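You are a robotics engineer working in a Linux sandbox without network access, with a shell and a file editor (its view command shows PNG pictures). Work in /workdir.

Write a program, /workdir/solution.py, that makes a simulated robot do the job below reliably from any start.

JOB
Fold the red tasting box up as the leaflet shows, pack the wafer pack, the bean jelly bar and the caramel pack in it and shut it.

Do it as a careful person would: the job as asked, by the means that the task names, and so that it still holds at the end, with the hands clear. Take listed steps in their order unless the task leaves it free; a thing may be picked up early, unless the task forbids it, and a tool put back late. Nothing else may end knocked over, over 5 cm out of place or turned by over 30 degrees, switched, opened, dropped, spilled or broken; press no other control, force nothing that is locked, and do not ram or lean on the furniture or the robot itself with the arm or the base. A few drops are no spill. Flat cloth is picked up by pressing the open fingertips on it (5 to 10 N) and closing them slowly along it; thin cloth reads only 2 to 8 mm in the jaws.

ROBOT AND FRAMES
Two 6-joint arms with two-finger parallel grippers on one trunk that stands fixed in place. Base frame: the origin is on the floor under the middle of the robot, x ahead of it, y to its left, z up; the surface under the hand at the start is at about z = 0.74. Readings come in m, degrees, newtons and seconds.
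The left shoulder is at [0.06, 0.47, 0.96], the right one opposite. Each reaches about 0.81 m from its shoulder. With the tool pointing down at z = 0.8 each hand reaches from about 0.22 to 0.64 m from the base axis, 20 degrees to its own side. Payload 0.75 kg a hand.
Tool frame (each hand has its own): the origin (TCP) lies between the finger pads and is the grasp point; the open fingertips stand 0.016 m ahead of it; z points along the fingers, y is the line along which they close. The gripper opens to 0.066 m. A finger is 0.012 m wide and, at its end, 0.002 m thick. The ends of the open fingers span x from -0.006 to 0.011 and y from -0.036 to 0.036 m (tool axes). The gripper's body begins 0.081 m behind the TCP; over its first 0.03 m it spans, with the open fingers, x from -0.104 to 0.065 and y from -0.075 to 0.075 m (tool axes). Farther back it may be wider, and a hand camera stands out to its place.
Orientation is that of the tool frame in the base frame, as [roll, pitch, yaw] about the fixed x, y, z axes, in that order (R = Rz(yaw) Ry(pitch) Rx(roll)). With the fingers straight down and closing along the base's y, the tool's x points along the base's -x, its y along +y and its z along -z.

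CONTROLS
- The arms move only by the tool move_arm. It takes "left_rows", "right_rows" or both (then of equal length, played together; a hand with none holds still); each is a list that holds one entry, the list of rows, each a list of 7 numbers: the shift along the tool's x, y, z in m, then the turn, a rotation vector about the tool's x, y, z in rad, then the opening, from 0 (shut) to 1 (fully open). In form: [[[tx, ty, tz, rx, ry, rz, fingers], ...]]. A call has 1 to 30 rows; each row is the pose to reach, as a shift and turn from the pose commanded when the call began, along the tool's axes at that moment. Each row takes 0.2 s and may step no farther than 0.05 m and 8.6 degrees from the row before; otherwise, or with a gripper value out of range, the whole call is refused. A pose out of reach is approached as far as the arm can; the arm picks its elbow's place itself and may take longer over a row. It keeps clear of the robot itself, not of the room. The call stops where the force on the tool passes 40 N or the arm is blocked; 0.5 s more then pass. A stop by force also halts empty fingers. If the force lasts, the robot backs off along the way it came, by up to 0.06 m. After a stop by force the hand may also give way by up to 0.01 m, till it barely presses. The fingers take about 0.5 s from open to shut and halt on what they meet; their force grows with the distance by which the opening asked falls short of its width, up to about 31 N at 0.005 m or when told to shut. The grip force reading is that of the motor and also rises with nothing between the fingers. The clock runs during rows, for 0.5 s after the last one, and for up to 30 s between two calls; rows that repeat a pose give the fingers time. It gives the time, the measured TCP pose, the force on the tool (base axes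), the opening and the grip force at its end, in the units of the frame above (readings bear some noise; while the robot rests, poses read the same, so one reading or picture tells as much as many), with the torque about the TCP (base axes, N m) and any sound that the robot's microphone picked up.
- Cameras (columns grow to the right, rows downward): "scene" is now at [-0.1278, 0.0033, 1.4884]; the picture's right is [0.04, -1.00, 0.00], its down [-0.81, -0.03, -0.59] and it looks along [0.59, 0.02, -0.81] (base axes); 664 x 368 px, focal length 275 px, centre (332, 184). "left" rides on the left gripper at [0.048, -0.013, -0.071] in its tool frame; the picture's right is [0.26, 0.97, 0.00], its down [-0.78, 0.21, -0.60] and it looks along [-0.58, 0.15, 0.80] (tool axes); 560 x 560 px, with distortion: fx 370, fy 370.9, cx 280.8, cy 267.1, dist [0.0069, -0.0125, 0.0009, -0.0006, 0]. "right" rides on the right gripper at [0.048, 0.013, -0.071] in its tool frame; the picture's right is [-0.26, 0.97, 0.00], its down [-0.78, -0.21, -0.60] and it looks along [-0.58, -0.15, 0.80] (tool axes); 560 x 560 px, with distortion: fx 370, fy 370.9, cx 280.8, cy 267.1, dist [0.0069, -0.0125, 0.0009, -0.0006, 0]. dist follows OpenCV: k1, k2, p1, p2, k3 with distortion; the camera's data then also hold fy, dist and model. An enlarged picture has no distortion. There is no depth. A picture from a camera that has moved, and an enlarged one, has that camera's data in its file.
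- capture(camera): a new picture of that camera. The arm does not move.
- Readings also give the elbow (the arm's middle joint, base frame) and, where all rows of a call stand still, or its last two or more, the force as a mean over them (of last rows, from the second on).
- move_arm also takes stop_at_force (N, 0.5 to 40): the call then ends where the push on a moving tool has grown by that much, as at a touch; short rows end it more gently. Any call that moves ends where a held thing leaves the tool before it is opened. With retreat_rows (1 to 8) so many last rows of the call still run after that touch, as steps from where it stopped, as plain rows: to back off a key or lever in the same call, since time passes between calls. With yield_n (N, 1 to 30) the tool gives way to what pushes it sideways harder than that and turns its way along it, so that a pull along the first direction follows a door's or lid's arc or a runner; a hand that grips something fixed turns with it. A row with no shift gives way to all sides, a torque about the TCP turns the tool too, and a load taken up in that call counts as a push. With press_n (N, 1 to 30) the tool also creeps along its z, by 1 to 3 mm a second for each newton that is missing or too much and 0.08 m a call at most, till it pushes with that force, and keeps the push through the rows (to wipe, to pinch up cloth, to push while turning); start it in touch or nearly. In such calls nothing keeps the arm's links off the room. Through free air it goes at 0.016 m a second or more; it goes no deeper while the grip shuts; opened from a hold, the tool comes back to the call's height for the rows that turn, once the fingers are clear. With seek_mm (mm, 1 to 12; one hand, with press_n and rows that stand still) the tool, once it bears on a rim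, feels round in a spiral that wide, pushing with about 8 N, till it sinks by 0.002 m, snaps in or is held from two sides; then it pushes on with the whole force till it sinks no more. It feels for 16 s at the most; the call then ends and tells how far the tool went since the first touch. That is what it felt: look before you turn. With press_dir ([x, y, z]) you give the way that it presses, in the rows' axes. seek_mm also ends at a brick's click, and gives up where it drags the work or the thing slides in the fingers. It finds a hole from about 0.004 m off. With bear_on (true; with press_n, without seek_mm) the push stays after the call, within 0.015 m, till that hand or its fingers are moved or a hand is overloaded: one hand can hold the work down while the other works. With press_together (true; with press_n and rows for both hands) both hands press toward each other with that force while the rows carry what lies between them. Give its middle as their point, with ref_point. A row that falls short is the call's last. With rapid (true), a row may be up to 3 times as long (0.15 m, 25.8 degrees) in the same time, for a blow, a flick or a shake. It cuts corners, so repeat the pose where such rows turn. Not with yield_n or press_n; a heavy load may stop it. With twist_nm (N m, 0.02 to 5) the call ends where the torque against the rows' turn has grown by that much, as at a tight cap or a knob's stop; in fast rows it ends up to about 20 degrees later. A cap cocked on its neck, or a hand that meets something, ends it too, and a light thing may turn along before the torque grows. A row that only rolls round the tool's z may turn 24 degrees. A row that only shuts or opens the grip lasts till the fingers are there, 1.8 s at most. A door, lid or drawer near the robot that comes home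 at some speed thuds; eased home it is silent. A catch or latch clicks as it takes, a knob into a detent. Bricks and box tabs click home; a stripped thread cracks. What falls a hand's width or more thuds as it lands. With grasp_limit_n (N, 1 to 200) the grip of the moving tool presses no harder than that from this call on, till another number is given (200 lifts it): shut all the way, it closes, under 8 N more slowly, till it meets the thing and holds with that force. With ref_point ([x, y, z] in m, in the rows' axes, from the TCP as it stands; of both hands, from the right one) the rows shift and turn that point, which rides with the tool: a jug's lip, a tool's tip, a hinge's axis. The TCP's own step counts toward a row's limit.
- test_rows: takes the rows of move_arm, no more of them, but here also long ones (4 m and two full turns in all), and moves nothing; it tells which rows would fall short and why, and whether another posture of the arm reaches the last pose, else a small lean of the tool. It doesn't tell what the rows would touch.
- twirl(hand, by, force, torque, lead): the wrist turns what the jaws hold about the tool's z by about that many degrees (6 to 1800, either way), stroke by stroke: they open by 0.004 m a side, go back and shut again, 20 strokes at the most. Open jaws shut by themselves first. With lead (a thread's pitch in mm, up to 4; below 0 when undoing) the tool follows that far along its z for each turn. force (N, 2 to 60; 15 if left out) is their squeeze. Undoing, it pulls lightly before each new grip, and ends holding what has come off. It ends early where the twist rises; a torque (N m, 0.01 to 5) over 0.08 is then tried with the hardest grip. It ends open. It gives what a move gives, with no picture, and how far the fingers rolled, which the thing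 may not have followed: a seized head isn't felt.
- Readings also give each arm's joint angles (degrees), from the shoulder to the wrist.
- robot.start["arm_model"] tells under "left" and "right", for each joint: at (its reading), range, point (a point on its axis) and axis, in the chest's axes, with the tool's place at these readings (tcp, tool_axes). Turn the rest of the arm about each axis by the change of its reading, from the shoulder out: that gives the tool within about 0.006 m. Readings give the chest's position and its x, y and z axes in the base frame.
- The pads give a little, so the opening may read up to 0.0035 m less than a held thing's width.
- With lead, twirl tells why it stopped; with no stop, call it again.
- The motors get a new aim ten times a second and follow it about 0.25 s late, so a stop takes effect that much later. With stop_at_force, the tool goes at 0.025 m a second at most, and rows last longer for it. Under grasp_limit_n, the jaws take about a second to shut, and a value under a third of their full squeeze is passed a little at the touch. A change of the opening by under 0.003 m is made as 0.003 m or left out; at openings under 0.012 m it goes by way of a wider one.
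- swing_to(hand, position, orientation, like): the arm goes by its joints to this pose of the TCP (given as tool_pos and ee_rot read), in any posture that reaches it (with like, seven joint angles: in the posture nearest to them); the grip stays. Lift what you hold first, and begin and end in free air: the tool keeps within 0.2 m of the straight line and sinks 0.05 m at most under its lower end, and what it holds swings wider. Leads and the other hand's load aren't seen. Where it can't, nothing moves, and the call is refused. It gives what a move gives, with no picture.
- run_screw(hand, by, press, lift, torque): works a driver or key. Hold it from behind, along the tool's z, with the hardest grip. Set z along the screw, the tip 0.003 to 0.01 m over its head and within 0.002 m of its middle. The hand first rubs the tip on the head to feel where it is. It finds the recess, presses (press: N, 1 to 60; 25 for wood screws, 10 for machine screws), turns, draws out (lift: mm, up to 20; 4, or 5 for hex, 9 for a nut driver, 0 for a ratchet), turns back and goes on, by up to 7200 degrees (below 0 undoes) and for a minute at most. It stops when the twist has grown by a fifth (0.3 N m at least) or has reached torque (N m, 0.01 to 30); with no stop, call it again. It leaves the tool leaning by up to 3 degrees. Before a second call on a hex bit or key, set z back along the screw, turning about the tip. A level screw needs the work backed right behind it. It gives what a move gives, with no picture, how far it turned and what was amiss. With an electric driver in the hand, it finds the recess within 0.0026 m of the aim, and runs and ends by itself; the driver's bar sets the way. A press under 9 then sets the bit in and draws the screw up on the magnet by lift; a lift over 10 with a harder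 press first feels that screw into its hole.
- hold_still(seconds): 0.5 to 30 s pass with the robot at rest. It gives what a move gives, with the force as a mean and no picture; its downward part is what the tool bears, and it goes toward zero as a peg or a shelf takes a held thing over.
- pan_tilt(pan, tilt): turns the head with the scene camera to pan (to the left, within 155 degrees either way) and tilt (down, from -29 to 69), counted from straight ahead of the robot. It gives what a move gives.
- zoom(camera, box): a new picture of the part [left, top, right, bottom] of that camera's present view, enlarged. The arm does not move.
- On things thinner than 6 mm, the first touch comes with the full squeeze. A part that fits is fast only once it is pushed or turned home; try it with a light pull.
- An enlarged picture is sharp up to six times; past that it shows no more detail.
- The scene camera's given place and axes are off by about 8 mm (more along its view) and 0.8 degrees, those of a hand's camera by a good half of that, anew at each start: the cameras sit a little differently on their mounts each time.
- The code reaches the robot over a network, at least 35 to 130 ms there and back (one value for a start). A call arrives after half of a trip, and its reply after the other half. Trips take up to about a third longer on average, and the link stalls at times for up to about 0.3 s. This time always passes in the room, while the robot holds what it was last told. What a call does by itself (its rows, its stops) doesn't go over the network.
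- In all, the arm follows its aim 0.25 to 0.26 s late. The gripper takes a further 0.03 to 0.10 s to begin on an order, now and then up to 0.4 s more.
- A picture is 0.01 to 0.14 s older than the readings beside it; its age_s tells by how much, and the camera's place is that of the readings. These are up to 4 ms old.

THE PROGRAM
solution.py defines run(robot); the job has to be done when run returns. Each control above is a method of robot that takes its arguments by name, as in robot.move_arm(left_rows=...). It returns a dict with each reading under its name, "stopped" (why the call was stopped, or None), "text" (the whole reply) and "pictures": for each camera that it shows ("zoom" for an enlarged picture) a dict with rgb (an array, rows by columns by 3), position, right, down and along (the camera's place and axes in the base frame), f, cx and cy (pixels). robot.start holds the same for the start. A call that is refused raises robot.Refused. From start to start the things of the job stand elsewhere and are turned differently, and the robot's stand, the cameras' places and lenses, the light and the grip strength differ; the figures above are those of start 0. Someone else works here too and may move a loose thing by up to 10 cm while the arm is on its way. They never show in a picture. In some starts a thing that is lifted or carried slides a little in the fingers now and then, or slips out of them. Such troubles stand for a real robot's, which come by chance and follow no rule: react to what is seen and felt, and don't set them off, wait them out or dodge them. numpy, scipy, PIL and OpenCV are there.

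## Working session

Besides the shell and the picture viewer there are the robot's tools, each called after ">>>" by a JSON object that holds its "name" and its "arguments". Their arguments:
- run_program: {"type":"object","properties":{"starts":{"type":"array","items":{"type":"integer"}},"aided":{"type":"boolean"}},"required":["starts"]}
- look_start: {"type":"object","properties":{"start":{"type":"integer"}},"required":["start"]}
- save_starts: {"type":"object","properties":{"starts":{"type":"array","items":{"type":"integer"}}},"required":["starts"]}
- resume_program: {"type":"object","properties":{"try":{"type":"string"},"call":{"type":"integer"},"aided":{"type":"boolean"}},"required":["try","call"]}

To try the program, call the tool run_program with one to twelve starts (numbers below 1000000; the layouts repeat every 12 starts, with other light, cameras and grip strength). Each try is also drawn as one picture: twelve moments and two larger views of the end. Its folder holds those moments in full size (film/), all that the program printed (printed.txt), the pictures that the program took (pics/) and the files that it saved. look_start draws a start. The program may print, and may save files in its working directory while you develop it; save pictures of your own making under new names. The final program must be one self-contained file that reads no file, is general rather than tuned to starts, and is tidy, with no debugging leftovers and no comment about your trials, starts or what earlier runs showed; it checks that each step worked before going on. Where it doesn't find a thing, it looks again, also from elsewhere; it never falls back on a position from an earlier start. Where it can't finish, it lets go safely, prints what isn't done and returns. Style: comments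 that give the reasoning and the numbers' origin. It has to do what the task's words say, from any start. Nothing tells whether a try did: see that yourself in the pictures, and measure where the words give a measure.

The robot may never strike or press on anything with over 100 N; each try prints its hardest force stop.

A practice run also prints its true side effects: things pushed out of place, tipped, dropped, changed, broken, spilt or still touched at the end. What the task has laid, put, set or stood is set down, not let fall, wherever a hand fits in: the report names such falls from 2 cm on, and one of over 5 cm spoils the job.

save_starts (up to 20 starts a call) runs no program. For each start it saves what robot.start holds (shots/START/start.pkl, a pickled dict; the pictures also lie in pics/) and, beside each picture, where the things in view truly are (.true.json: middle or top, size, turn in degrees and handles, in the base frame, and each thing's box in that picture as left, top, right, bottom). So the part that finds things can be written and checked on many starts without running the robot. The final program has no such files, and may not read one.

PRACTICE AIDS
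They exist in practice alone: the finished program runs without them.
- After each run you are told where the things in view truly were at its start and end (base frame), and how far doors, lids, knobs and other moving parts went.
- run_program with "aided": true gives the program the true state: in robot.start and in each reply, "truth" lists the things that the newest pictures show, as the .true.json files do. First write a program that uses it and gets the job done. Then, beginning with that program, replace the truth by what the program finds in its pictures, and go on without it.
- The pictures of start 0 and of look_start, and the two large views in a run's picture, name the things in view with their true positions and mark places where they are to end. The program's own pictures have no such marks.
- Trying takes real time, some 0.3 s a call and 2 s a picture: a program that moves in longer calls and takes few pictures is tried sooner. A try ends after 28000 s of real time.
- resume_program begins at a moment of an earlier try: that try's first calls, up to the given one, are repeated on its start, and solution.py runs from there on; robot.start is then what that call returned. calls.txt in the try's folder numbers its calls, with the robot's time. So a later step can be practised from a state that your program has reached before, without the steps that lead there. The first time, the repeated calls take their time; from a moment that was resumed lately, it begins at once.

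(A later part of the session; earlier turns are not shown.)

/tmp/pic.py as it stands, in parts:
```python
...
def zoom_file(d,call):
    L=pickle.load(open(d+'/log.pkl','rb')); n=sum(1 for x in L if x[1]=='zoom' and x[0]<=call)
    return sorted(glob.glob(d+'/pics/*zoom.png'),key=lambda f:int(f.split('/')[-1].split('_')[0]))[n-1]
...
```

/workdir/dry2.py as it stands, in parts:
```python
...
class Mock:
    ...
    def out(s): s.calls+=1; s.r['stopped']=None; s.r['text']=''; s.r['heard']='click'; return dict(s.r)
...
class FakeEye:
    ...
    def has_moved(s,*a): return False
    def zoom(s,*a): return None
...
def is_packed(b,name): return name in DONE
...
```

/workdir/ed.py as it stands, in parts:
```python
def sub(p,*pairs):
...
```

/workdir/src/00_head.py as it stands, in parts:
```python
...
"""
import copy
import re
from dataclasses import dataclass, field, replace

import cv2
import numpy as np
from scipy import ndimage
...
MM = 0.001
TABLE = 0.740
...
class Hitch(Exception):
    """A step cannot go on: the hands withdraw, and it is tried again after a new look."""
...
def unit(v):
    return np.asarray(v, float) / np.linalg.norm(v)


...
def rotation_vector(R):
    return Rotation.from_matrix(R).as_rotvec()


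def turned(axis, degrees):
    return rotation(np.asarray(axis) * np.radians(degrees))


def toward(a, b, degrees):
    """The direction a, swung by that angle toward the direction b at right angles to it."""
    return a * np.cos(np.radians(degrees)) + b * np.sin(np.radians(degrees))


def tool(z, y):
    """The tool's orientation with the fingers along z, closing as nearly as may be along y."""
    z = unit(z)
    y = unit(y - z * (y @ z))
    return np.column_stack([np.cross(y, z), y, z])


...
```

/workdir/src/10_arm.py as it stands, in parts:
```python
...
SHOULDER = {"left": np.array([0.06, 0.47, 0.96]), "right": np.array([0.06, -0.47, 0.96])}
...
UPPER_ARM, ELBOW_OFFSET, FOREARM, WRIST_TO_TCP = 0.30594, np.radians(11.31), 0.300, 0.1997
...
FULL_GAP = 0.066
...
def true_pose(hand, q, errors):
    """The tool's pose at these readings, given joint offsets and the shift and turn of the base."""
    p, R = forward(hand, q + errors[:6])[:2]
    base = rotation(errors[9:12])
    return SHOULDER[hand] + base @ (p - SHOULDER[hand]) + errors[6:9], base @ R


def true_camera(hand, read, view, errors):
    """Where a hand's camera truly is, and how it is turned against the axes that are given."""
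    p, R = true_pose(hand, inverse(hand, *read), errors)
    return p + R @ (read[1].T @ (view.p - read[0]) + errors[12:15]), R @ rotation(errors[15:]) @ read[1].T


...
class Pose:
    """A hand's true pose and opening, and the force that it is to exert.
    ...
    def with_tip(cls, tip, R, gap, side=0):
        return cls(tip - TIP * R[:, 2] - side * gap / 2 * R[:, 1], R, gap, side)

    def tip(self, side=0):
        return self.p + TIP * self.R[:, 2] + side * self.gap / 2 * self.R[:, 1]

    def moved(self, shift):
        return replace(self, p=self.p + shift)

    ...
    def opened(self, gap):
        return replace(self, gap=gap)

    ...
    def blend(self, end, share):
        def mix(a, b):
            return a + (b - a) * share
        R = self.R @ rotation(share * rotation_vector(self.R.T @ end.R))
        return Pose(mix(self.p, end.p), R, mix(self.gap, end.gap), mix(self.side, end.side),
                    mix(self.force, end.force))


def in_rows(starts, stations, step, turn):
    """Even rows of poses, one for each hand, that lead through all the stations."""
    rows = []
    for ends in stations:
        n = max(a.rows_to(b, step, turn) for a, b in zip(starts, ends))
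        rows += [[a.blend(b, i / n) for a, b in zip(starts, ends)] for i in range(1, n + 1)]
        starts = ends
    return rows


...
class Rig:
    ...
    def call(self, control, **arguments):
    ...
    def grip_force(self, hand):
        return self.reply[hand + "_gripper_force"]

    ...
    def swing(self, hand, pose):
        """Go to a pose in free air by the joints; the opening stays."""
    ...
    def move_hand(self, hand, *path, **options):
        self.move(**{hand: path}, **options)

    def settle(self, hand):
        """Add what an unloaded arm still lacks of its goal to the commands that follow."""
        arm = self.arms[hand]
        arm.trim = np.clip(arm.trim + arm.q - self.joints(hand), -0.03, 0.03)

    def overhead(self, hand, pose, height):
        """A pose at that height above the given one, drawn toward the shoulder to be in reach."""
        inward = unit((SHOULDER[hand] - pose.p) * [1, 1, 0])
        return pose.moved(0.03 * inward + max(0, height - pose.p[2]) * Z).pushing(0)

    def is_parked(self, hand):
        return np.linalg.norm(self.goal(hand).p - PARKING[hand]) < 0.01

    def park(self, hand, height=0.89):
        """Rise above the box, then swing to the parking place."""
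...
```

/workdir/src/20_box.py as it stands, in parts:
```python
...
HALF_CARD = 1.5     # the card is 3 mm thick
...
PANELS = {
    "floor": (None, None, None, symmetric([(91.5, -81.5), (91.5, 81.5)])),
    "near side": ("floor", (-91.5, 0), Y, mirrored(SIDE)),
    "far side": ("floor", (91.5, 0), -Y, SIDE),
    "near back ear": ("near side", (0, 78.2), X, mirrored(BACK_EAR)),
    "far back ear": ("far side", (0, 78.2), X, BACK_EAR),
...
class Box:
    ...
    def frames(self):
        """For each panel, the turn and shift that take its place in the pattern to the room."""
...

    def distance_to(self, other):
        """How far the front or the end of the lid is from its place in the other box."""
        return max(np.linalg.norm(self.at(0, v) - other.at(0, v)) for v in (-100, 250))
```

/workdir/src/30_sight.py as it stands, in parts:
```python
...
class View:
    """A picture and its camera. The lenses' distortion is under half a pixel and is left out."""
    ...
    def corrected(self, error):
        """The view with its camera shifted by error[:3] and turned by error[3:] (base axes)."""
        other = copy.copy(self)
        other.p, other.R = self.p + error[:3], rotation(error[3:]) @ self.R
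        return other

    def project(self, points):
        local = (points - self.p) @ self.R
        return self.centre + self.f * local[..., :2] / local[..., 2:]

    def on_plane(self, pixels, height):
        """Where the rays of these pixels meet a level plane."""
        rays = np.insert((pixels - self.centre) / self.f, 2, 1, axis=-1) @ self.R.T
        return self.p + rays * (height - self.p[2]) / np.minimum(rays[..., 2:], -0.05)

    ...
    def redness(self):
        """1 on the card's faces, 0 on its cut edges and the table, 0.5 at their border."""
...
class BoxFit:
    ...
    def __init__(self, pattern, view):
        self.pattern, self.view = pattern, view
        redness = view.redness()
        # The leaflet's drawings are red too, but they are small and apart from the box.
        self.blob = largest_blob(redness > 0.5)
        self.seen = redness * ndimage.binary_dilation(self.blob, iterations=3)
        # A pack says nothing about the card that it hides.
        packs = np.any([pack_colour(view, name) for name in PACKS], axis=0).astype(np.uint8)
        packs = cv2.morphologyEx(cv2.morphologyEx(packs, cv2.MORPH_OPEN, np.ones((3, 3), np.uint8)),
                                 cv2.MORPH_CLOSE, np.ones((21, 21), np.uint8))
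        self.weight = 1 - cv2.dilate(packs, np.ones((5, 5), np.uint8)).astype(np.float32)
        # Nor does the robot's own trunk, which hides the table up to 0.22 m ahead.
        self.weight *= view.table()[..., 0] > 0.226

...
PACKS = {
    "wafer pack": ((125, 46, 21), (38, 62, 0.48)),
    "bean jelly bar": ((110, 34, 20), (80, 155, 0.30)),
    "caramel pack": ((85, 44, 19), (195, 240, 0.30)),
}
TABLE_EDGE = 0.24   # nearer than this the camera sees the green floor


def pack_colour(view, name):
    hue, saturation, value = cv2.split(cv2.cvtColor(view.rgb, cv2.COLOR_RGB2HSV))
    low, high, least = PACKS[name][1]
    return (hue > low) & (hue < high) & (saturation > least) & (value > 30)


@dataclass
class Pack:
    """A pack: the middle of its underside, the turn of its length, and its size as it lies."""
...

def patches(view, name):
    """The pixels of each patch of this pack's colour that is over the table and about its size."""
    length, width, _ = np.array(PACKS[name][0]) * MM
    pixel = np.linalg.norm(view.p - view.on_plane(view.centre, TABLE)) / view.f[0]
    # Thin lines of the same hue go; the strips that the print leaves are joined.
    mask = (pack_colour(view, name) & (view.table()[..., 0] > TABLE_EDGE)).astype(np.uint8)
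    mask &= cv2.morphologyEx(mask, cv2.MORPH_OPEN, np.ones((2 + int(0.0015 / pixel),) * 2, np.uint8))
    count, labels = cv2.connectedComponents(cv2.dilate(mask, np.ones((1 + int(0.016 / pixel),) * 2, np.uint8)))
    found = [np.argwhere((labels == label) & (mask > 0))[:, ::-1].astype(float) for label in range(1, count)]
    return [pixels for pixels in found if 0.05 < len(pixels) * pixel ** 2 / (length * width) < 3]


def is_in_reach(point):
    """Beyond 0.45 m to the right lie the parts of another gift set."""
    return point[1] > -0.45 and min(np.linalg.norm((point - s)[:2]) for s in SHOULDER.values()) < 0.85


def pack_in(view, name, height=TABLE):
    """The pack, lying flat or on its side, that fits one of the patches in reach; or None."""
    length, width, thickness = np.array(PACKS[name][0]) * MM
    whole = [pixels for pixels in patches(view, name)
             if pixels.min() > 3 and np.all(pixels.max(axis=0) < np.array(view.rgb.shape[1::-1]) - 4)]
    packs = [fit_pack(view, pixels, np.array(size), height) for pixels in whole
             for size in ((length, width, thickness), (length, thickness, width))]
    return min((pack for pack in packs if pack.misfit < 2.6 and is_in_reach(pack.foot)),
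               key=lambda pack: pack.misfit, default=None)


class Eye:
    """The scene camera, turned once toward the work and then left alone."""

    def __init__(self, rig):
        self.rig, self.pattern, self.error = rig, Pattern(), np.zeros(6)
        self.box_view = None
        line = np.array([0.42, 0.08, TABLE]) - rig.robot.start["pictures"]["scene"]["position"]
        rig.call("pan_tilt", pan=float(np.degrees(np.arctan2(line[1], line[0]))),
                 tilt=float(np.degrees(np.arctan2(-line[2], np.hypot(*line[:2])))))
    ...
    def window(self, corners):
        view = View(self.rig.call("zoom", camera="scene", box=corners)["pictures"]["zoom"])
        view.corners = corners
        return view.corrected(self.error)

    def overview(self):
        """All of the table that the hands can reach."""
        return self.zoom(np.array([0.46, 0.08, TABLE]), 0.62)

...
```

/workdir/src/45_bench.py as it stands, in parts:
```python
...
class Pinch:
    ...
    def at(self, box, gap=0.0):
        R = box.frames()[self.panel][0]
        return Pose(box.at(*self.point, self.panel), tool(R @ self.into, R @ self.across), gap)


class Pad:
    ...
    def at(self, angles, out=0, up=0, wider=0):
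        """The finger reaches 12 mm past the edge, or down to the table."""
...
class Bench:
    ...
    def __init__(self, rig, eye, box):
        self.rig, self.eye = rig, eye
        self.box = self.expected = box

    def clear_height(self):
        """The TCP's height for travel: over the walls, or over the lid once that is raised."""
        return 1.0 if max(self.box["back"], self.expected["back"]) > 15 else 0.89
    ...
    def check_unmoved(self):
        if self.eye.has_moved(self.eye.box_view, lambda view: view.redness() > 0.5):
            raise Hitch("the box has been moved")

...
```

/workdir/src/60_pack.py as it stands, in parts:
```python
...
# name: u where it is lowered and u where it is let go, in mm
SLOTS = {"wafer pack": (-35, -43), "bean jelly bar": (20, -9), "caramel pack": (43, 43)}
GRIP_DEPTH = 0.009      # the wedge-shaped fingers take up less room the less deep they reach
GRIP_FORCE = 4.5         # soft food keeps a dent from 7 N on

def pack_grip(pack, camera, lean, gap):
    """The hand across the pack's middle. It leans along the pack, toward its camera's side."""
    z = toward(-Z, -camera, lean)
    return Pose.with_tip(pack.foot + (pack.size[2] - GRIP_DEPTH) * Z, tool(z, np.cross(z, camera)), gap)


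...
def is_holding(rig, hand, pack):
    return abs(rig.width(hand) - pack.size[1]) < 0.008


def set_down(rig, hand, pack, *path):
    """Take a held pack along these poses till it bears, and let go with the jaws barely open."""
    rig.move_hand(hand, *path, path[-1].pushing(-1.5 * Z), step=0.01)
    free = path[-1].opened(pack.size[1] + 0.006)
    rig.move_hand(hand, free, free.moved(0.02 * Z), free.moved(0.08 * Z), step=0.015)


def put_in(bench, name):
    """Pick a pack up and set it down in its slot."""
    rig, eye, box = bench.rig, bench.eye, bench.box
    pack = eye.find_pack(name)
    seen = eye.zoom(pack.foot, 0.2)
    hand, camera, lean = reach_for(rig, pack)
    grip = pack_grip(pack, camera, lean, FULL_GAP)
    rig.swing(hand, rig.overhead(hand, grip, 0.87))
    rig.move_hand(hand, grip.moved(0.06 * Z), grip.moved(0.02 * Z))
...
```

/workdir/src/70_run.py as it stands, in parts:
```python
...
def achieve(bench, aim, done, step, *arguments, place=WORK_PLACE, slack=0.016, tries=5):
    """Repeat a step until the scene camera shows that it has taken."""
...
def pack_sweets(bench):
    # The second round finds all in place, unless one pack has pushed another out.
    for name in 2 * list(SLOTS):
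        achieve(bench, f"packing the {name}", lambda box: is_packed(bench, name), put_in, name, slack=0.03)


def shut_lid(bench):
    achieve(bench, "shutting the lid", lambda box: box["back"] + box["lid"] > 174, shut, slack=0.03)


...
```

```bash
cd /workdir && cat dev/spy.py dev/x6.py dry2.py ed.py pl.py | head -330; ls runs | tail -30
```

```text
# ---- development logging (not part of the final program)
import pickle,sys,time
class SPY: off=None; n=0; truth={}; box=None; lines=[]; marks={}; notes=[]; moved=[]; log=[]
def _absorb(r):
    T=r.get('truth')
    if not T: return
    old=SPY.box; SPY.box=true_box(T,SPY.box)
    for t in T:
        if t['name'] in PACKS or t['name']=='red tasting box': SPY.truth[t['name']]=t
def _packs():
    return ' '.join(f"{n[:2]}{t['centre'][0]*1000:.0f},{t['centre'][1]*1000:.0f},{t['centre'][2]*1000-740:.0f},{t['yaw']:.0f}"+(f"t{t['tilt']}" if t.get('tilt',0)>3 else '') for n,t in SPY.truth.items() if n in PACKS)
def note(*a):
    s=' '.join(map(str,a)); SPY.lines.append('## '+s); SPY.notes.append(s)
_call=Rig.call
def _spied(rig,control,**k):
    f=sys._getframe(1); names=[]
    while f and f.f_code.co_name not in('attempt','run'):
        if f.f_code.co_name not in('move','move_hand','call','_spied'): names.append(f.f_code.co_name)
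        f=f.f_back
    try: r=_call(rig,control,**k)
    finally: SPY.n+=1
    old,oldp=SPY.box,_packs(); _absorb(r); s=f"{SPY.n} {'<'.join(names[:2])}"
    for h in HANDS:
        if h+'_rows' in k or k.get('hand')==h:
            a=rig.arms[h]; p,R=true_pose(h,rig.joints(h),a.errors); e=np.round((p-a.goal.p)*1000).astype(int)
            s+=f" {h[0].upper()} e{e[0]},{e[1]},{e[2]} w{rig.width(h)*1000:.1f} g{rig.grip_force(h):.1f} F{np.linalg.norm(rig.reply[h+'_contact_force']):.0f}"
    if SPY.box:
        if old: s+=' | '+brief(SPY.box,old,0.7)
        if _packs()!=oldp: s+=' | '+_packs()
    for key in('stopped','heard'):
        if r.get(key): s+=f' {key}: {r[key]}'
    for key in r:
        if 'reach' in key: s+=f' {key}: {r[key]}'
    SPY.lines.append(s); SPY.log.append((SPY.n,control,{h:a.goal.__dict__ for h,a in rig.arms.items()},{a:b for a,b in r.items() if a not in('pictures','text')}))
    return r
Rig.call=_spied
_look=Bench.look
def _looked(b):
    old=b.box; t=time.process_time(); _look(b); t=time.process_time()-t; s=f'{SPY.n} {getattr(b,"last","")}>{brief(b.box,old,4)}'
    if SPY.box:
        e=b.box.place-SPY.box.place
        if SPY.off is None: SPY.off=e; s+=f' off {e[0]*1000:+.1f},{e[1]*1000:+.1f},{e[2]:+.1f}'
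        e=e-SPY.off; bad=[f'{SHORT[n]}{b.box[n]-SPY.box[n]:+.0f}' for n in CREASES if abs(b.box[n]-SPY.box[n])>3.5]
        if np.hypot(*e[:2])>0.002 or abs(e[2])>0.7: bad.append(f'{e[0]*1000:+.1f},{e[1]*1000:+.1f},{e[2]:+.1f}')
        if bad: s+=' ERR '+' '.join(bad)
    note(s); SPY.lines.append(f'cpu {t:.0f}')
    SPY.marks[SPY.n]=dict(place=b.box.place.tolist(),angles={k:float(v) for k,v in b.box.angles.items()},errors={h:a.errors.tolist() for h,a in b.rig.arms.items()},eye=b.eye.error.tolist(),clicks=b.rig.clicks)
Bench.look=_looked
_attempt=Bench.attempt
def _attempted(b,step,*a):
    b.last=step.__name__[:10]; SPY.lines.append(f'== {step.__name__} {a}'); _attempt(b,step,*a)
Bench.attempt=_attempted
RESUME=None; ONLY=None
_set_up=set_up
def set_up(rig):
    _absorb(rig.robot.start)
    if not RESUME: return _set_up(rig)
    SPY.n=RESUME['n']; rig.clicks=RESUME['clicks']
    for h in HANDS: rig.arms[h].errors=np.array(RESUME['errors'][h])
    rig.restart()
    for h in HANDS: rig.swing(h,Pose(PARKING[h]+0.005*Z,tool(-Z,Y),0))
    eye=Eye.__new__(Eye); eye.rig,eye.pattern,eye.error=rig,Pattern(),np.array(RESUME['eye']); eye.whole=View(rig.call('capture',camera='scene')['pictures']['scene'])
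    b=Bench(rig,eye,Box(*RESUME['place'],RESUME['angles'])); b.look(); return b
_run=run
def run(robot):
    if ONLY:
        for i,k in enumerate(list(STAGES)):
            if not ONLY[0]<=i<=ONLY[1]: del STAGES[k]
    try: _run(robot)
    finally:
        from collections import Counter
        C=Counter(re.findall(r'(?m)^== (\w+)','\n'.join(SPY.lines))); N=dict(fold_side=6,fold_ear=4,overbend_wing=2,put_in=3,shift=4)
        print('extra:',{k:v for k,v in C.items() if v>N.get(k,1)})
        open('log.txt','w').write('\n'.join(SPY.lines)); pickle.dump(SPY.marks,open('marks.pkl','wb')); pickle.dump(SPY.log,open('log.pkl','wb'))

def _x(bench):
    rig,eye=bench.rig,bench.eye; out=[]
    if abs(bench.box.place[2])<6:
      for x, y in ((0.33, 0.45), (0.42, 0.3), (0.33, -0.28), (0.3, 0)):
        hand = "left" if y > 0.1 else "right"
        rig.swing(hand, Pose(np.array([x, y, 1.0]), tool(-Z, Y), FULL_GAP)); rig.move_hand(hand, rig.goal(hand).opened(FULL_GAP))
        v=eye.from_hand(hand); rig.park(hand)
        for n in PACKS:
            p=pack_in(v,n)
            if p: t=SPY.truth[n]; out.append(f"{y}{n[:2]} {p.misfit:.1f} {((p.foot-t['centre'])[:2]-SPY.off[:2]).round(3)*1000}")
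      print(*out)
    pack_sweets(bench)
STAGES={'x':_x}
# kinematic dry run of src with clearance check: python3 dry2.py [START] [dx dy dyaw]
exec(open('/workdir/sv.py').read())
T2=0.0015; _F=FINGER; exec(open('/workdir/dev/hull.py').read().replace('FINGER','HFINGER'))
start=int(sys.argv[1]) if len(sys.argv)>1 else 5; off=np.array([*map(float,sys.argv[2:5])] or [0,0,0])*[MM,MM,1]
THINGS=json.load(open(f'/workdir/shots/{start}/pics/000_scene.true.json'))['things']
class Mock:
    class Refused(Exception): pass
    def __init__(s):
        s.start=pickle.load(open(f'/workdir/shots/{start}/start.pkl','rb')); s.r=dict(s.start); s.cmd={}; s.q={}; s.calls=0; s.rows=0
    def put(s,h,p,R,g=None,jump=True):
        q=inverse(h,p,R); assert q is not None,(h,p)
        if jump and np.abs(q-s.q[h]).max()>0.4: BAD.setdefault('JUMP '+h,(np.degrees(s.q[h]).round(),np.degrees(q).round()))
        s.cmd[h]=(p,R); s.q[h]=q; Q.setdefault(h,[]).append(np.degrees(q)); p,R=forward(h,q+sag(h,q))[:2]
        s.r[h+'_tool_pos']=list(p); s.r[h+'_ee_rot']=list(Rotation.from_matrix(R).as_euler('xyz',degrees=True))
        if g is not None: s.r[h+'_grip_width']=max(g*0.066,HELD[0]); s.r[h+'_gripper_force']=7
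    def out(s): s.calls+=1; s.r['stopped']=None; s.r['text']=''; s.r['heard']='click'; return dict(s.r)
    def swing_to(s,hand,position,orientation,like):
        s.put(hand,np.array(position),Rotation.from_euler('xyz',orientation,degrees=True).as_matrix(),jump=False); return s.out()
    def move_arm(s,**k):
        for h in HANDS:
            if h+'_rows' in k:
                p0,R0=s.cmd[h]; last=np.zeros(3); lr=np.eye(3); assert len(k[h+'_rows'][0])<=30; s.rows+=len(k[h+'_rows'][0])
                for r in k[h+'_rows'][0]:
                    r=np.array(r); M=rotation(r[3:6])
                    assert np.linalg.norm(r[:3]-last)<=0.05,'step'; assert np.degrees(np.linalg.norm(rotation_vector(lr.T@M)))<=8.6,'turn'
                    last,lr=r[:3],M; s.put(h,p0+R0@r[:3],R0@M,r[6])
        return s.out()
    def __getattr__(s,n): return lambda **k: s.out()
BAD={}; Q={}; HELD=[0.002]; DONE=set()
class FakeEye:
    box_view=pack_view=None
    def measure(s,guesses,creases):
        g=guesses[0]
        for pl in(NEAR_SIDE_PLACE,FAR_SIDE_PLACE,WORK_PLACE):
            if np.allclose(g.place,pl): return Box(*(g.place+off),g.angles)
        return g
    def has_moved(s,*a): return False
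    def zoom(s,*a): return None
    def find_pack(s,name,*a):
        t=[t for t in THINGS if t['name']==name][0]; DONE.add(name); HELD[0]=PACKS[name][0][1]*MM
        return Pack(np.array([*t['centre'][:2],TABLE]),t['yaw'],np.array(PACKS[name][0])*MM)
def is_packed(b,name): return name in DONE
def set_up(rig):
    global B
    for h in HANDS: rig.park(h)
    B=Bench(rig,FakeEye(),true_box(THINGS)); return B
_aim=Arm.aim
def aim(a,pose):
    q=_aim(a,pose); R=forward(a.hand,a.q)[1]; lean=np.degrees(np.linalg.norm(rotation_vector(R.T@pose.R)))
    if lean>0.7: BAD['lean '+a.hand[0]]=max(BAD.get('lean '+a.hand[0],0),round(lean))
    if 'B' in globals() and a.hand==LAST[0]:
        A={h:hand_parts(*forward(h,x.q)[:2],max(x.goal.gap,0.004)) for h,x in B.rig.arms.items()}
        v={'hands':hands_gap(*A.values())}
        for h in HANDS:
            if B.rig.is_parked(h): continue
            v['table '+h[0]],v['plate '+h[0]]=room_gap(A[h])
            F={k:f for k,f in B.box.frames().items() if f[0][2,2]<0.97 and abs(B.box.angles.get(k,0)-B.expected.angles.get(k,0))<5}
            if STEP[0] not in('fold_lid_parts','shut','raise_back'):
                for (part,n),g in card_gaps(A[h],F).items(): v[f'{h[0]}.{part[:1] if part[0]=="f" else part}:{SHORT[n]}']=min(g+0.003,v.get(f'{h[0]}.{part[:1]}:{SHORT[n]}',1))
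        for kk,x in v.items():
            if x<(0.015 if kk=='hands' else 0.006): BAD[kk]=min(BAD.get(kk,99),round(x*1000))
    return q
Rig.pose=lambda r,h: r.goal(h).moved(-0.003*Z)
LAST=[None]; SAID=set(); STEP=['']
Arm.aim=aim
_plan=Rig.plan
def plan(r,paths,*a):
    LAST[0]=list(paths)[-1]; c=_plan(r,paths,*a)
    for row in c:
        P={h:x.command for h,x in r.arms.items()}; P.update(zip(paths,row)); A={h:hand_parts(p.p,p.R,p.gap) for h,p in P.items()}
        for kk,x,lim in [('CMD',hands_gap(*A.values()),0.008)]+[('CMDplate',room_gap(A[h])[1],0.02) for h in paths]:
            if x<lim: BAD[kk]=min(BAD.get(kk,99),round(x*1000))
    return c
Rig.plan=plan
_att=Bench.attempt
def att(b,step,*a):
    BAD.clear(); Q.clear(); HELD[0]=0.012 if step.__name__=='roll_front' else 0.002; STEP[0]=step.__name__; _att(b,step,*a)
    lim=' '.join(f'{h[0]}J{j+1}={x:.0f}' for h in Q for j in range(6) for x in(np.min(Q[h],0)[j],np.max(Q[h],0)[j]) if min(x-np.degrees(JOINT_LOW[j]),np.degrees(JOINT_HIGH[j])-x)<(12 if j>2 else -1))
    line=' '.join(map(str,(step.__name__,*a,{k:v for k,v in BAD.items() if '.f:' not in k or v<-4},lim)))
    if line not in SAID and not line.endswith('{} '): SAID.add(line); print(line[:200])
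Bench.attempt=att
m=Mock(); run(m); print('calls',m.calls,'rows',m.rows)
def sub(p,*pairs):
    p=p if '/' in p else __import__('glob').glob('/workdir/src/'+p+'*')[0]; s=open(p).read()
    for a,b in zip(pairs[::2],pairs[1::2]):
        if isinstance(a,tuple):
            i=s.index(a[0]); j=s.index(a[1],i) if a[1] else len(s); s=s[:i]+b+s[j:]
        else:
            assert a in s,(p,a); s=s.replace(a,b)
    open(p,'w').write(s)
# pl.py RUN_START [max attempts] : compact put_in logs (only attempts with trouble unless 'all')
import sys,re
for a in sys.argv[1:]:
    if a=='all': continue
    T=open(f'/workdir/runs/{a}/log.txt').read().split('== ')
    for t in T:
        if not t.startswith('put_in'): continue
        if 'all' not in sys.argv and 'withdraw' not in t and 'stopped' not in t: continue
        n=t.split("'")[1][:2]; print(a,n)
        for l in t.split('\n')[1:]:
            if re.search('park|^cpu|^##',l) or not l: continue
            p=l.split(' | '); pk=re.search(n+r'-?\d\S+',p[2]) if len(p)>2 else None
            if 'window' in l and not pk: continue
            print('  ',p[0].replace('send<',''),pk[0] if pk else '',' '.join(re.findall(r'(?:stopped|heard): .{0,50}',l)))
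057_start5
058_start3
059_start0
059_start1
059_start2
059_start3
059_start4
059_start5
060_start102
060_start103
060_start104
060_start105
060_start106
060_start107
060_start108
060_start109
060_start110
060_start112
061_start201
061_start202
061_start203
061_start204
061_start205
061_start206
061_start207
061_start208
061_start209
061_start210
061_start211
061_start212
```

```bash
cd /workdir && ls runs/061_start207 | head -20; cat runs/061_start207/printed.txt | tail -20 | cut -c1-260; python3 pl.py 061_start207 | cut -c1-170 | head -50; cat dev/hull.py | head -40; cat pic.py packs_eval.py | head -50
```

```text
calls.txt
film
film.png
log.pkl
log.txt
marks.pkl
pics
printed.txt
solution.py
put_in: the box has been moved; looking again
put_in: stopped in row 12 (right hand): the held thing left the tool; the commanded pose is now the measured one; looking again
put_in: the box has been moved; looking again
put_in: stopped in row 12 (right hand): the held thing left the tool; the commanded pose is now the measured one; looking again
put_in: the wafer pack is not in sight; looking again
Stopped: packing the wafer pack has not worked. Not done: x.
extra: {'put_in': 8}
061_start207 wa
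   187 swing<put_in R e-2,2,-1 w39.8 g0.0 F14  
   188 put_in R e-3,1,1 w66.0 g0.1 F3  
   190 grip R e-1,3,12 w65.3 g0.0 F18 wa332,20,13,93 
   191 grip R e0,4,10 w45.3 g6.7 F15 wa333,20,13,93 
   192 put_in R e-1,1,0 w45.5 g3.8 F6 wa331,18,33,93 
   193 put_in R e1,-2,-2 w45.5 g3.9 F18 wa354,14,75,93 
   194 window<has_moved wa354,13,74,93 
   195 put_in R e1,-4,-2 w45.5 g4.3 F15 wa334,12,31,93 
   196 set_down R e2,-2,-1 w45.8 g4.2 F10 wa335,14,13,92 
   197 set_down R e1,-1,2 w51.5 g0.1 F4 wa335,13,13,92 
   198 withdraw R e1,-1,0 w59.6 g0.0 F5  
061_start207 wa
   204 swing<put_in R e-3,1,0 w59.6 g0.1 F13  
   205 put_in R e-2,1,0 w65.5 g0.0 F4  
   207 grip R e-2,1,12 w65.1 g0.0 F21 wa335,13,13,92 
   208 grip R e3,2,12 w45.3 g6.1 F13 wa340,14,13,92 
   209 put_in R e1,1,1 w45.3 g6.0 F7 wa338,13,33,92 
   210 put_in R e0,-2,-2 w45.3 g5.8 F18 wa356,16,73,93 
   212 put_in R e41,-126,27 w26.0 g0.1 F2 wa399,-149,13,96 stopped: stopped in row 12 (right hand): the held thing lef
   213 withdraw R e4,4,13 w33.8 g0.1 F5  
061_start207 wa
   220 swing<put_in R e-1,1,0 w33.8 g0.0 F9  
   221 put_in R e-1,1,-1 w66.0 g0.0 F3  
   223 grip R e-1,1,0 w66.0 g0.0 F4  
   224 grip R e-2,-1,-2 w45.5 g3.4 F5 wa399,-149,14,96 
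   225 put_in R e-1,1,1 w45.5 g4.0 F7 wa401,-147,47,96 
   226 put_in R e-1,-3,1 w45.5 g3.6 F17 wa355,18,89,94 
   227 window<has_moved wa355,18,90,94 
   228 put_in R e-1,-4,1 w45.5 g4.1 F11 wa401,-153,46,96 
   229 set_down R e-2,-4,-2 w45.5 g4.2 F8 wa399,-153,14,96 
   230 set_down R e1,-1,0 w51.5 g0.1 F5 wa399,-153,13,96 
   231 withdraw R e0,-1,0 w59.6 g0.0 F5  
061_start207 wa
   237 swing<put_in R e-1,1,0 w59.6 g0.1 F9  
   238 put_in R e-1,1,0 w65.5 g0.0 F3  
   240 grip R e-1,0,1 w65.5 g0.0 F4  
   241 grip R e-1,1,0 w45.3 g5.6 F4 wa400,-153,13,96 
   242 put_in R e0,0,0 w45.3 g5.1 F7 wa401,-153,43,95 
   243 put_in R e2,1,0 w29.4 g0.0 F11 wa355,-34,24,94t34 stopped: stopped in row 12 (right hand): the held thing lef
   244 withdraw R e1,3,17 w37.3 g0.1 F8  
from scipy.spatial import ConvexHull
def _block(x0,x1,y0,y1,z0,z1): return [(x,y,z) for x in(x0,x1) for y in(y0,y1) for z in(z0,z1)]
def _solid(corners,pitch=6.0):
    V=np.array(corners,float); H=ConvexHull(V); P=[V]
    for i,j in {tuple(sorted((t[k],t[k-1]))) for t in H.simplices for k in range(3)}:
        P.append(np.linspace(V[i],V[j],2+int(np.linalg.norm(V[i]-V[j])/pitch))[1:-1])
    return np.unique(H.equations.round(6),axis=0)/[1,1,1,1000],np.vstack(P)/1000
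BODY={'rail':_solid(_block(-22,22,-76,76,-103,-72),10),'wrist':_solid(_block(-40,30,-35,35,-215,-85),14),
      'housing':_solid(_block(-118,-40,-27,27,-145,-95),12),'camera':_solid(_block(22,63,-27,27,-92,-69),10)}
FINGER=_solid(_block(-6,6,0,2.5,16,16)+_block(-22,22,5,27,-35,-35)+_block(-29,29,7,28,-72,-55))
def hand_parts(p,R,w):
    out={n:(R,p,*b) for n,b in BODY.items()}
    out['f+']=(R,p+R[:,1]*w/2,*FINGER); out['f-']=(R*[1,-1,1],p-R[:,1]*w/2,*FINGER)
    return out
def gap_to(part,P):
    R,p,E,_=part; return (((P-p)@R)@E[:,:3].T+E[:,3]).max(1).min()
def points_of(part): R,p,_,P=part; return P@R.T+p
def hands_gap(A,B):
    PA=np.vstack([points_of(x) for x in A.values()]); PB=np.vstack([points_of(x) for x in B.values()])
    return min(min(gap_to(x,PB) for x in A.values()),min(gap_to(x,PA) for x in B.values()))
def room_gap(A):
    P=np.vstack([points_of(x) for n,x in A.items() if n[0]!='f'])
    return (P[:,2]-0.743).min(),np.maximum(P[:,0]-0.18,P[:,2]-0.846).min()
def _sheet(poly,pitch=5.0):
    V=np.array(poly,float); P=[np.linspace(a,b,2+int(np.linalg.norm(a-b)/2.5)) for a,b in zip(V,np.roll(V,1,0))]
    G=np.mgrid[V[:,0].min():V[:,0].max():pitch,V[:,1].min():V[:,1].max():pitch].reshape(2,-1).T
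    P.append(G[[cv2.pointPolygonTest(V.astype(np.float32),(float(x),float(y)),False)>0 for x,y in G]])
    P=np.vstack(P); return np.column_stack([P,np.zeros(len(P))])/1000
SHEETS={n:_sheet(x[3]) for n,x in PANELS.items()}
def card_gaps(A,frames,names=None):
    out={}
    for n in names or frames:
        R,p=frames[n]; P=SHEETS[n]@R.T+p
        for k,x in A.items(): out[k,n]=gap_to(x,P)-T2
    return out
# pic.py RUN_START call...  -> montage of the zoom pictures of these calls
import sys,glob,pickle,cv2,numpy as np
def zoom_file(d,call):
    L=pickle.load(open(d+'/log.pkl','rb')); n=sum(1 for x in L if x[1]=='zoom' and x[0]<=call)
    return sorted(glob.glob(d+'/pics/*zoom.png'),key=lambda f:int(f.split('/')[-1].split('_')[0]))[n-1]
if __name__=='__main__':
    ims=[]
    for a in sys.argv[1:]:
        if '_' in a: d='/workdir/runs/'+a
        else: ims.append(cv2.imread(zoom_file(d,int(a))))
    if len(ims)%2: ims.append(ims[0]*0)
    cv2.imwrite('/tmp/m.png',np.vstack([np.hstack(ims[i:i+2]) for i in range(0,len(ims),2)]))
# evaluates pack finding on the logged overview / close pictures
exec(open('/workdir/rp.py').read())
def cases(pat):
    for d in sorted(glob.glob('/workdir/runs/'+pat)):
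        run=d.split('/')[-1]; lines=open(d+'/log.txt').read().split('\n'); L=pickle.load(open(d+'/log.pkl','rb')); M=pickle.load(open(d+'/marks.pkl','rb'))
        for i,l in enumerate(lines):
            if l.startswith('== put_in'):
                name=l.split("'")[1]; c=int(lines[i+1].split()[0]); mark=max(k for k in M if k<c); t=None
                for n,_,_,r in L:
                    if n>c: break
                    for x in r.get('truth') or []:
                        if x['name']==name: t=x
                yield run,name,c,mark,t
if __name__=='__main__':
    for run,name,c,mark,t in (*cases('059_*'),*cases('060_*')):
        v,b,tb=look(run,c,mark); S=[v.on_plane(p.mean(0),TABLE) for p in patches(v,name)]; S=[s for s in S if is_in_reach(s)]
        v2=look(run,c+1,mark)[0]; p=pack_in(v2,name); off=b.p-tb.p
        print(run[-3:],name[:2],[round(np.linalg.norm((s-t['centre'])[:2])*1000) for s in S],p and (round(float(p.misfit),1),((p.foot-off-t['centre'])[:2]*1000).round().astype(int).tolist(),round((p.yaw-t['yaw']+90)%180-90)),end=' | ' if name[:2]!='ca' else '\n')
```

```bash
cd /workdir && python3 - <<'E'
import glob,cv2,numpy as np,pickle
fs=sorted(glob.glob('runs/061_start207/pics/*.png'),key=lambda f:int(f.split('/')[-1].split('_')[0]))
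print([f.split('/')[-1] for f in fs[-8:]])
L=pickle.load(open('runs/061_start207/log.pkl','rb'))
print([t for t in L[-1][3].get('truth',[]) if 'wafer' in t['name']], [ (n,c) for n,c,_,_ in L[-14:]])
h=[f for f in fs if 'right' in f.split('/')[-1]][-1]
from pic import zoom_file
a=cv2.imread(zoom_file('/workdir/runs/061_start207',248)); b=cv2.imread(h); print(a.shape,b.shape)
b=cv2.resize(b,(a.shape[0],a.shape[0]))
cv2.imwrite('/tmp/m.png',np.hstack([a,b]))
E
```

```text
['306_zoom.png', '307_zoom.png', '308_zoom.png', '312_left.png', '316_left.png', '320_right.png', '324_right.png', '326_zoom.png']
[{'name': 'wafer pack', 'centre': [0.355, -0.034, 0.764], 'size': [0.125, 0.046, 0.021], 'yaw': 94.0, 'tilt': 34, 'foot_top_z': [0.743, 0.786]}] [(278, 'swing_to'), (279, 'swing_to'), (280, 'move_arm'), (281, 'capture'), (282, 'swing_to'), (283, 'swing_to'), (284, 'move_arm'), (285, 'capture'), (286, 'swing_to'), (287, 'swing_to'), (288, 'move_arm'), (289, 'capture'), (290, 'swing_to'), (291, 'zoom')]
(368, 664, 3) (560, 560, 3)
```

View /tmp/m.png

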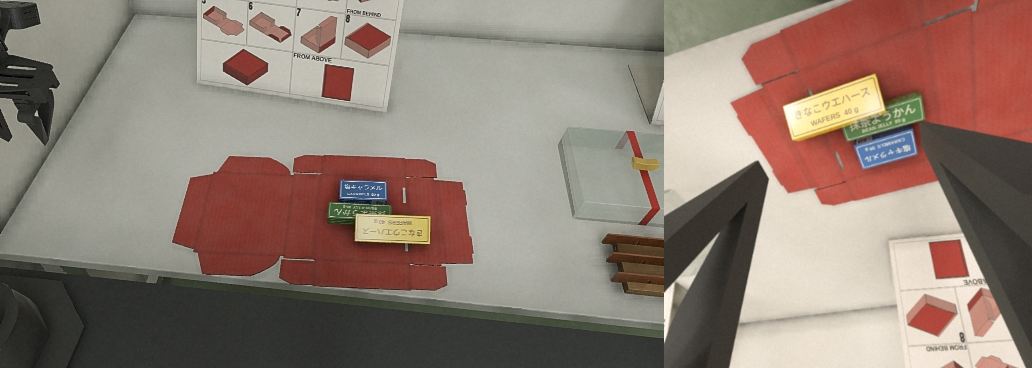

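```bash
cd /workdir && cp -r src src.bak061 && python3 - <<'E'
from ed import sub
sub('00',"import copy\nimport re\nfrom dataclasses import dataclass, field, replace\n","import copy\nimport re\nfrom collections import Counter\nfrom dataclasses import dataclass, field, replace\nfrom itertools import product\n")
sub('10',"def in_rows(",'''def overreach(hand, pose):
    """How much farther the wrist is than the shoulder's range lets it go."""
    return max(0.0, np.linalg.norm(pose.p - WRIST_TO_TCP * pose.R[:, 2] - SHOULDER[hand]) - 0.588)


def nearer_hand(point):
    """The right hand serves the tray; the left one the table beyond it."""
    return "left" if point[1] > 0.1 else "right"


def in_rows(''',
"    def is_parked(",'''    def halfway(self, hand, start, end):
        """Midway between two poses, the wrist turning the way round that its range allows."""
        joints_for = self.arms[hand].joints_for
        R = true_pose(hand, (joints_for(start) + joints_for(end)) / 2, self.arms[hand].errors)[1]
        return replace(start.blend(end, 0.5), R=R)

    def is_parked(''')
sub('20',"    def distance_to(",'''    def surface(self):
        """Points all over the panels, less than a finger's width apart."""
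        points = []
        for name, (R, p) in self.frames().items():
            (u0, v0), (u1, v1) = np.min(PANELS[name][3], axis=0), np.max(PANELS[name][3], axis=0)
            points.append(p + np.mgrid[u0:u1:20j, v0:v1:20j, 0:1].reshape(3, -1).T @ R.T * MM)
        return np.vstack(points)

    def distance_to(''')
sub('30',("        # A pack says nothing about the card","        # Nor does the robot"),'''        # A pack says nothing about the card that it hides.
        self.weight = 1 - hidden_by_packs(view).astype(np.float32)
''',
'(38, 62, 0.48)','(39, 62, 0.35)','(80, 155, 0.30)','(80, 155, 0.27)',
"TABLE_EDGE = 0.24   # nearer than this the camera sees the green floor\n",'''TABLE_EDGE = 0.24   # nearer than this the camera sees the green floor
ROOM_WALL = 0.645   # the table's left end stands against a wall
''',
("@dataclass\nclass Pack:","def patches("),'''def hidden_by_packs(view):
    """The wrappers with their print and their borders."""
    mask = np.any([pack_colour(view, name) for name in PACKS], axis=0).astype(np.uint8)
    for operation, size in ((cv2.MORPH_OPEN, 3), (cv2.MORPH_CLOSE, 21), (cv2.MORPH_DILATE, 5)):
        mask = cv2.morphologyEx(mask, operation, np.ones((size, size), np.uint8))
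    return mask > 0


@dataclass
class Pack:
    """A pack's middle, its axes (along, across, up) and its size as it lies."""
    middle: np.ndarray
    R: np.ndarray
    size: np.ndarray
    misfit: float = 0.0

    def corners(self):
        return self.middle + (np.array(list(product((-0.5, 0.5), repeat=3))) * self.size) @ self.R.T


def fit_block(sightings, size, slant=()):
    """The block of this size whose outline in each view is the hull of the pixels seen there.

    It lies flat on the table, unless a first guess of its height, pitch and roll is given.
    """
    directions = np.array([toward(X, Y, a)[:2] for a in range(0, 360, 10)]).T
    hulls = [(view, (pixels @ directions).max(axis=0)) for view, pixels in sightings]
    view, pixels = sightings[0]
    level = TABLE + size[2] / 2
    points = view.on_plane(pixels, level)[:, :2]
    along = np.linalg.eigh(np.cov(points.T))[1][:, 1]
    per_pixel = np.linalg.norm(view.p - [*points[0], level]) / view.f[0] / MM

    def made(x):
        height, pitch, roll = x[4:] if slant else (0, 0, 0)
        R = turned(Z, x[2]) @ turned(Y, pitch) @ turned(X, roll)
        return Pack(np.array([x[0], x[1], height]) * MM + level * Z, R, size)

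    def residuals(x):
        # x[3] is how much of the border the colour test takes away. In doubt a pack lies level.
        corners = made(x).corners()
        misses = [(view.project(corners) @ directions).max(axis=0) - hull for view, hull in hulls]
        return np.r_[np.ravel(misses) * per_pixel - x[3], 3 * (x[3] - 0.5 * per_pixel), 0.1 * x[5:]]

    start = [*points.mean(axis=0) / MM, np.degrees(np.arctan2(along[1], along[0])), 0, *slant]
    result = least_squares(residuals, start, loss="soft_l1", f_scale=0.7)
    return replace(made(result.x), misfit=np.abs(result.fun).mean())


def fit_pack(sightings, name):
    """The pack on its face or its side; None if neither fits. Only two views tell a slant."""
    length, width, thickness = np.array(PACKS[name][0]) * MM
    slants = [(10, 0, roll) for roll in (-25, 0, 25)] if len(sightings) > 1 else [()]
    packs = [fit_block(sightings, np.array(size), slant) for slant in slants
             for size in ((length, width, thickness), (length, thickness, width))]
    # Rolled by over 45 degrees, a pack on its side is the same as one on its face.
    return min((pack for pack in packs if pack.misfit < 2.6 and pack.R[2, 2] > abs(pack.R[2, 1])),
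               key=lambda pack: pack.misfit, default=None)


''',
("def pack_in(","class Eye:"),'''def sighted(view, name):
    """Each patch of this pack's colour that is in reach: its place and its pixels, the largest first."""
    found = [(view.on_plane(pixels.mean(axis=0), TABLE + 0.02), pixels) for pixels in patches(view, name)]
    return sorted(((spot, pixels) for spot, pixels in found if is_in_reach(spot)), key=lambda s: -len(s[1]))


def is_whole(view, pixels):
    return pixels.min() > 3 and np.all(pixels.max(axis=0) < np.array(view.rgb.shape[1::-1]) - 4)


''',
("    def has_moved(",None),'''    def has_moved(self, before, colour, unknown=False):
        """Whether a thing's colour now shows where it did not. The hands can only hide some."""
        after = self.window(before.corners)
        then, now = colour(before), colour(after)
        # The black fingers take on the colour of what they are near.
        if then.any():
            now &= after.rgb.max(axis=2) > 0.6 * np.median(before.rgb[then].max(axis=1))
        old = ndimage.binary_dilation(ndimage.binary_closing(then, iterations=4) | then | unknown, iterations=4)
        return np.count_nonzero(ndimage.binary_opening(now & ~old, iterations=1)) > 150

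    def from_above(self, hand, spot, aside):
        """A hand camera's view of a spot, which it sees just ahead of the open fingers."""
        camera = Y if hand == "left" else -Y
        for lean in range(0, 31, 5):
            z = toward(-Z, unit((spot - SHOULDER[hand]) * [1, 1, 0]), lean)
            R = tool(z, np.cross(z, camera))
            pose = Pose(spot - R @ [-0.045, aside, 0.22], R, FULL_GAP)
            pose.p[1] = min(pose.p[1], ROOM_WALL - 0.1)
            if not overreach(hand, pose):
                break
        if self.rig.is_parked(hand):
            self.rig.swing(hand, pose)
        self.rig.move_hand(hand, pose, pose)
        view, read = View(self.rig.call("capture", camera=hand)["pictures"][hand]), self.rig.read(hand)
        lens, turn = true_camera(hand, read, view, self.rig.arms[hand].errors)
        return view.corrected(np.r_[lens - view.p, rotation_vector(turn)])

    def inspect(self, name, spot):
        """Find the pack near a spot, however it lies: one picture to aim, then one from either side."""
        hand, sightings = nearer_hand(spot), []
        for aside in (0, -0.05, 0.05):
            view = self.from_above(hand, spot, aside)
            found = sighted(view, name)
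            if not found:
                break
            spot, pixels = found[0]
            if is_whole(view, pixels):
                sightings.append((view, pixels))
        self.rig.park(hand, 1.0)
        return fit_pack(sightings[-2:], name) if sightings else None

    def find_pack(self, name, has_fallen):
        """Look at each patch of the pack's colour enlarged, then at all the table, then from the hands."""
        spots = [spot for spot, _ in sighted(self.overview(), name)]
        tiles = [np.array([x, y, TABLE]) for y in np.arange(-0.35, 0.7, 0.25) for x in np.arange(0.32, 0.8, 0.12)]
        for spot in [] if has_fallen else spots + tiles:
            view = self.zoom(spot, 0.2)
            for _, pixels in sighted(view, name):
                pack = is_whole(view, pixels) and fit_pack([(view, pixels)], name)
                if pack:
                    return pack
        # The hands' cameras also see behind the walls and the raised lid.
        hidden = [np.array([x, y, TABLE]) for x, y in ((0.37, 0), (0.52, 0.25), (0.37, 0.4), (0.4, -0.25))]
        for spot in spots + hidden:
            pack = self.inspect(name, spot)
            if pack:
                return pack
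        raise Hitch(f"the {name} is not in sight")


''')
sub('45',"        self.box = self.expected = box\n\n    def clear","        self.box = self.expected = box\n        self.fumbles = Counter()\n\n    def clear",
"        if self.eye.has_moved(self.eye.box_view, lambda view: view.redness() > 0.5):","        before = self.eye.box_view\n        if self.eye.has_moved(before, lambda view: view.redness() > 0.5, hidden_by_packs(before)):")
sub('60','(20, -9)','(20, -7)',("def pack_grip(","def is_packed("),'''def pack_grip(pack, end, lean, roll=0, gap=0.0):
    """The hand across the pack's middle. It leans toward the end that its camera is at, and rolls sideways."""
    camera, up = end * pack.R[:, 0], pack.R[:, 2]
    z = toward(-up, -camera, lean)
    R = turned(camera, roll) @ tool(z, np.cross(z, camera))
    return Pose.with_tip(pack.middle + (pack.size[2] / 2 - GRIP_DEPTH) * up, R, gap)


def intrusion(pose, points):
    """How many mm the deepest of these points is inside the hand: a wedge of fingers, then the body."""
    x, y, behind = ((points - pose.tip()) @ pose.R * [1, 1, -1] / MM).T
    jaw = pose.gap / 2 / MM
    return np.min([np.interp(behind, (0, 51, 84, 85), (6, 22, 29, 65)) - x,
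                   np.interp(behind, (0, 51, 96, 97), (6, 22, 40, 118)) + x,
                   np.interp(behind, (0, 51, 87, 88), (jaw + 2.5, jaw + 27, jaw + 28, 76)) - np.abs(y),
                   behind], axis=0).max()


def choose_grip(box, hand, pack):
    """The squarest and widest grip that is in reach and clear of the box and the room's wall."""
    wall = np.mgrid[0.1:0.9:0.02, ROOM_WALL:ROOM_WALL + 0.05:0.01, TABLE:1.1:0.02].reshape(3, -1).T
    obstacles = np.vstack([box.surface(), wall])
    facing = pack.R[:, 0] @ unit((SHOULDER[hand] - pack.middle) * [1, 1, 0])

    def cost(choice):
        end, lean, roll, gap = choice
        pose = pack_grip(pack, *choice)
        conflict = overreach(hand, pose) / MM + max(0, intrusion(pose, obstacles) + 4)
        tilt = np.degrees(np.arccos(np.clip(-pose.R[2, 2], -1, 1)))
        return 3 * conflict + 0.2 * tilt + 0.8 * abs(roll) - gap / MM - 5 * end * facing

    # The wrist cannot turn its camera away from the shoulder. Rolled by over 12 degrees,
    # one finger would miss the pack.
    return min(product([end for end in (-1, 1) if end * facing > -0.35], range(0, 46, 5), range(-12, 13, 4),
                       pack.size[1] + np.array([0.02, 0.014, 0.009])), key=cost)


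''',
"    return abs(rig.width(hand) - pack.size[1]) < 0.008\n","    return abs(rig.width(hand) - pack.size[1]) < 0.008 and rig.grip_force(hand) > 1\n",
("def put_in(",None),'''def route(bench, hand, held, lowered):
    """From the grip to above the slot, 20 mm over the walls; the left hand goes round the raised lid."""
    box = bench.box
    u, v, _ = (held.p - box.p) @ box.R / MM
    lane = (lowered.p - box.p) @ box.R[:, 0] / MM
    points = [(150, 330, 115), (150, 60, 115)] if hand == "left" else [(lane, -170, 100)]
    if abs(u) < 110 and abs(v) < 110:
        points = []
    lifted = held.moved(0.075 * Z)
    onward = [*(replace(lowered, p=box.at(*point)) for point in points), lowered.moved(0.07 * Z)]
    return [held.moved(0.03 * Z), lifted, bench.rig.halfway(hand, lifted, onward[0]), *onward]


def put_in(bench, name):
    """Pick a pack up and set it down in its slot."""
    rig, eye, box = bench.rig, bench.eye, bench.box
    pack = eye.find_pack(name, bench.fumbles[name] > 0)
    seen = eye.zoom(pack.middle, 0.2)
    hand = nearer_hand(pack.middle)
    end, lean, roll, gap = choose_grip(box, hand, pack)
    grip = pack_grip(pack, end, lean, roll, gap)
    lowered, slid = (pack_grip(Pack(box.at(u, 3, HALF_CARD + pack.size[2] / 2 / MM), box.R @ turned(Z, 90),
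                                    pack.size), 1 if hand == "left" else -1, lean) for u in SLOTS[name])
    way = route(bench, hand, grip.opened(0), lowered)
    rig.swing(hand, rig.overhead(hand, grip.moved(0.06 * pack.R[:, 2]), 0.89))
    rig.move_hand(hand, grip.moved(0.06 * pack.R[:, 2]), grip.moved(0.02 * pack.R[:, 2]))
    if eye.has_moved(seen, lambda view: pack_colour(view, name)):
        raise Hitch(f"the {name} has been moved")
    rig.settle(hand)
    try:
        bench.grip(hand, grip, GRIP_FORCE)
        for path, step in ((way[:1], 0.01), (way[1:], 0.025)):
            if not is_holding(rig, hand, pack):
                raise Hitch(f"the {name} is not square in the fingers")
            rig.move_hand(hand, *path, step=step)
        if not is_holding(rig, hand, pack):
            raise Hitch(f"the {name} has slipped out")
        bench.check_unmoved()
        rig.settle(hand)
        set_down(rig, hand, pack, way[-1], lowered.moved(0.004 * Z), slid.moved(0.004 * Z), slid)
        bench.fumbles[name] = 0
    except Hitch:
        if is_holding(rig, hand, pack):
            # It goes back to where it came from, by the way it came.
            nearest = np.argmin([np.linalg.norm(pose.p - rig.pose(hand).p) for pose in way])
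            rig.move_hand(hand, *way[nearest::-1])
            set_down(rig, hand, pack, grip.opened(0))
        else:
            bench.fumbles[name] += 1
        raise


''')
sub('70',("    # The second round","def shut_lid"),'''    def is_set_in(name):
        # One that has fallen in is taken up again and set down, if three tries can get at it.
        return not 0 < bench.fumbles[name] <= 3 and is_packed(bench, name)

    # The second round finds all in place, unless one pack has pushed another out.
    for name in 2 * list(SLOTS):
        achieve(bench, f"packing the {name}", lambda box: is_set_in(name), put_in, name, slack=0.03, tries=9)


''')
E
cat sv.py; grep -n "from_hand\|pack_in" src/*; sed -i 's/return Pack(np.array(\[\*t\[.centre.\]\[:2\],TABLE\]),t\[.yaw.\],np.array(PACKS\[name\]\[0\])\*MM)/return Pack(np.array([*t["centre"][:2],TABLE+PACKS[name][0][2]*MM\/2]),turned(Z,t["yaw"]),np.array(PACKS[name][0])*MM)/; s/^def is_packed(b,name)/hidden_by_packs=lambda v: False\ndef is_packed(b,name)/' dry2.py; for s in 0 1 2 3 4 5 6 7 8 9 10 11; do python3 dry2.py $s 2>&1 | grep -v "^calls" | grep "put_in\|Error\|Stopped\|line" | sed "s/^/$s /" | cut -c1-150; done
```

```text
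# offline helpers for the src build
import glob,json,pickle,time,os,sys
for _f in sorted(glob.glob('/workdir/src/*.py')): exec(compile(open(_f).read(),_f,'exec'))
np.set_printoptions(precision=3,suppress=True,linewidth=180)
def loadpic(f):
    d=json.load(open(f[:-4]+'.json')); d['rgb']=cv2.imread(f)[...,::-1].copy(); return d
exec(open('/workdir/dev/truth.py').read())
0 put_in caramel pack {'lean l': 5} 
1 put_in caramel pack {'lean l': 5} 
3 put_in caramel pack {'lean l': 5} 
4 put_in caramel pack {'lean l': 5} 
5 put_in caramel pack {'lean l': 5} 
6 put_in caramel pack {'lean l': 5} 
7 put_in wafer pack {'lean r': 5, 'r.camera:fr': 1, 'r.camera:rim': 1, 'r.camera:nf': 5, 'r.camera:in': 5} 
7 put_in caramel pack {'lean l': 5} 
8 put_in caramel pack {'lean l': 5} 
9 put_in caramel pack {'lean l': 5} 
10 put_in caramel pack {'lean l': 5} 
11 put_in caramel pack {'lean l': 5} 
```

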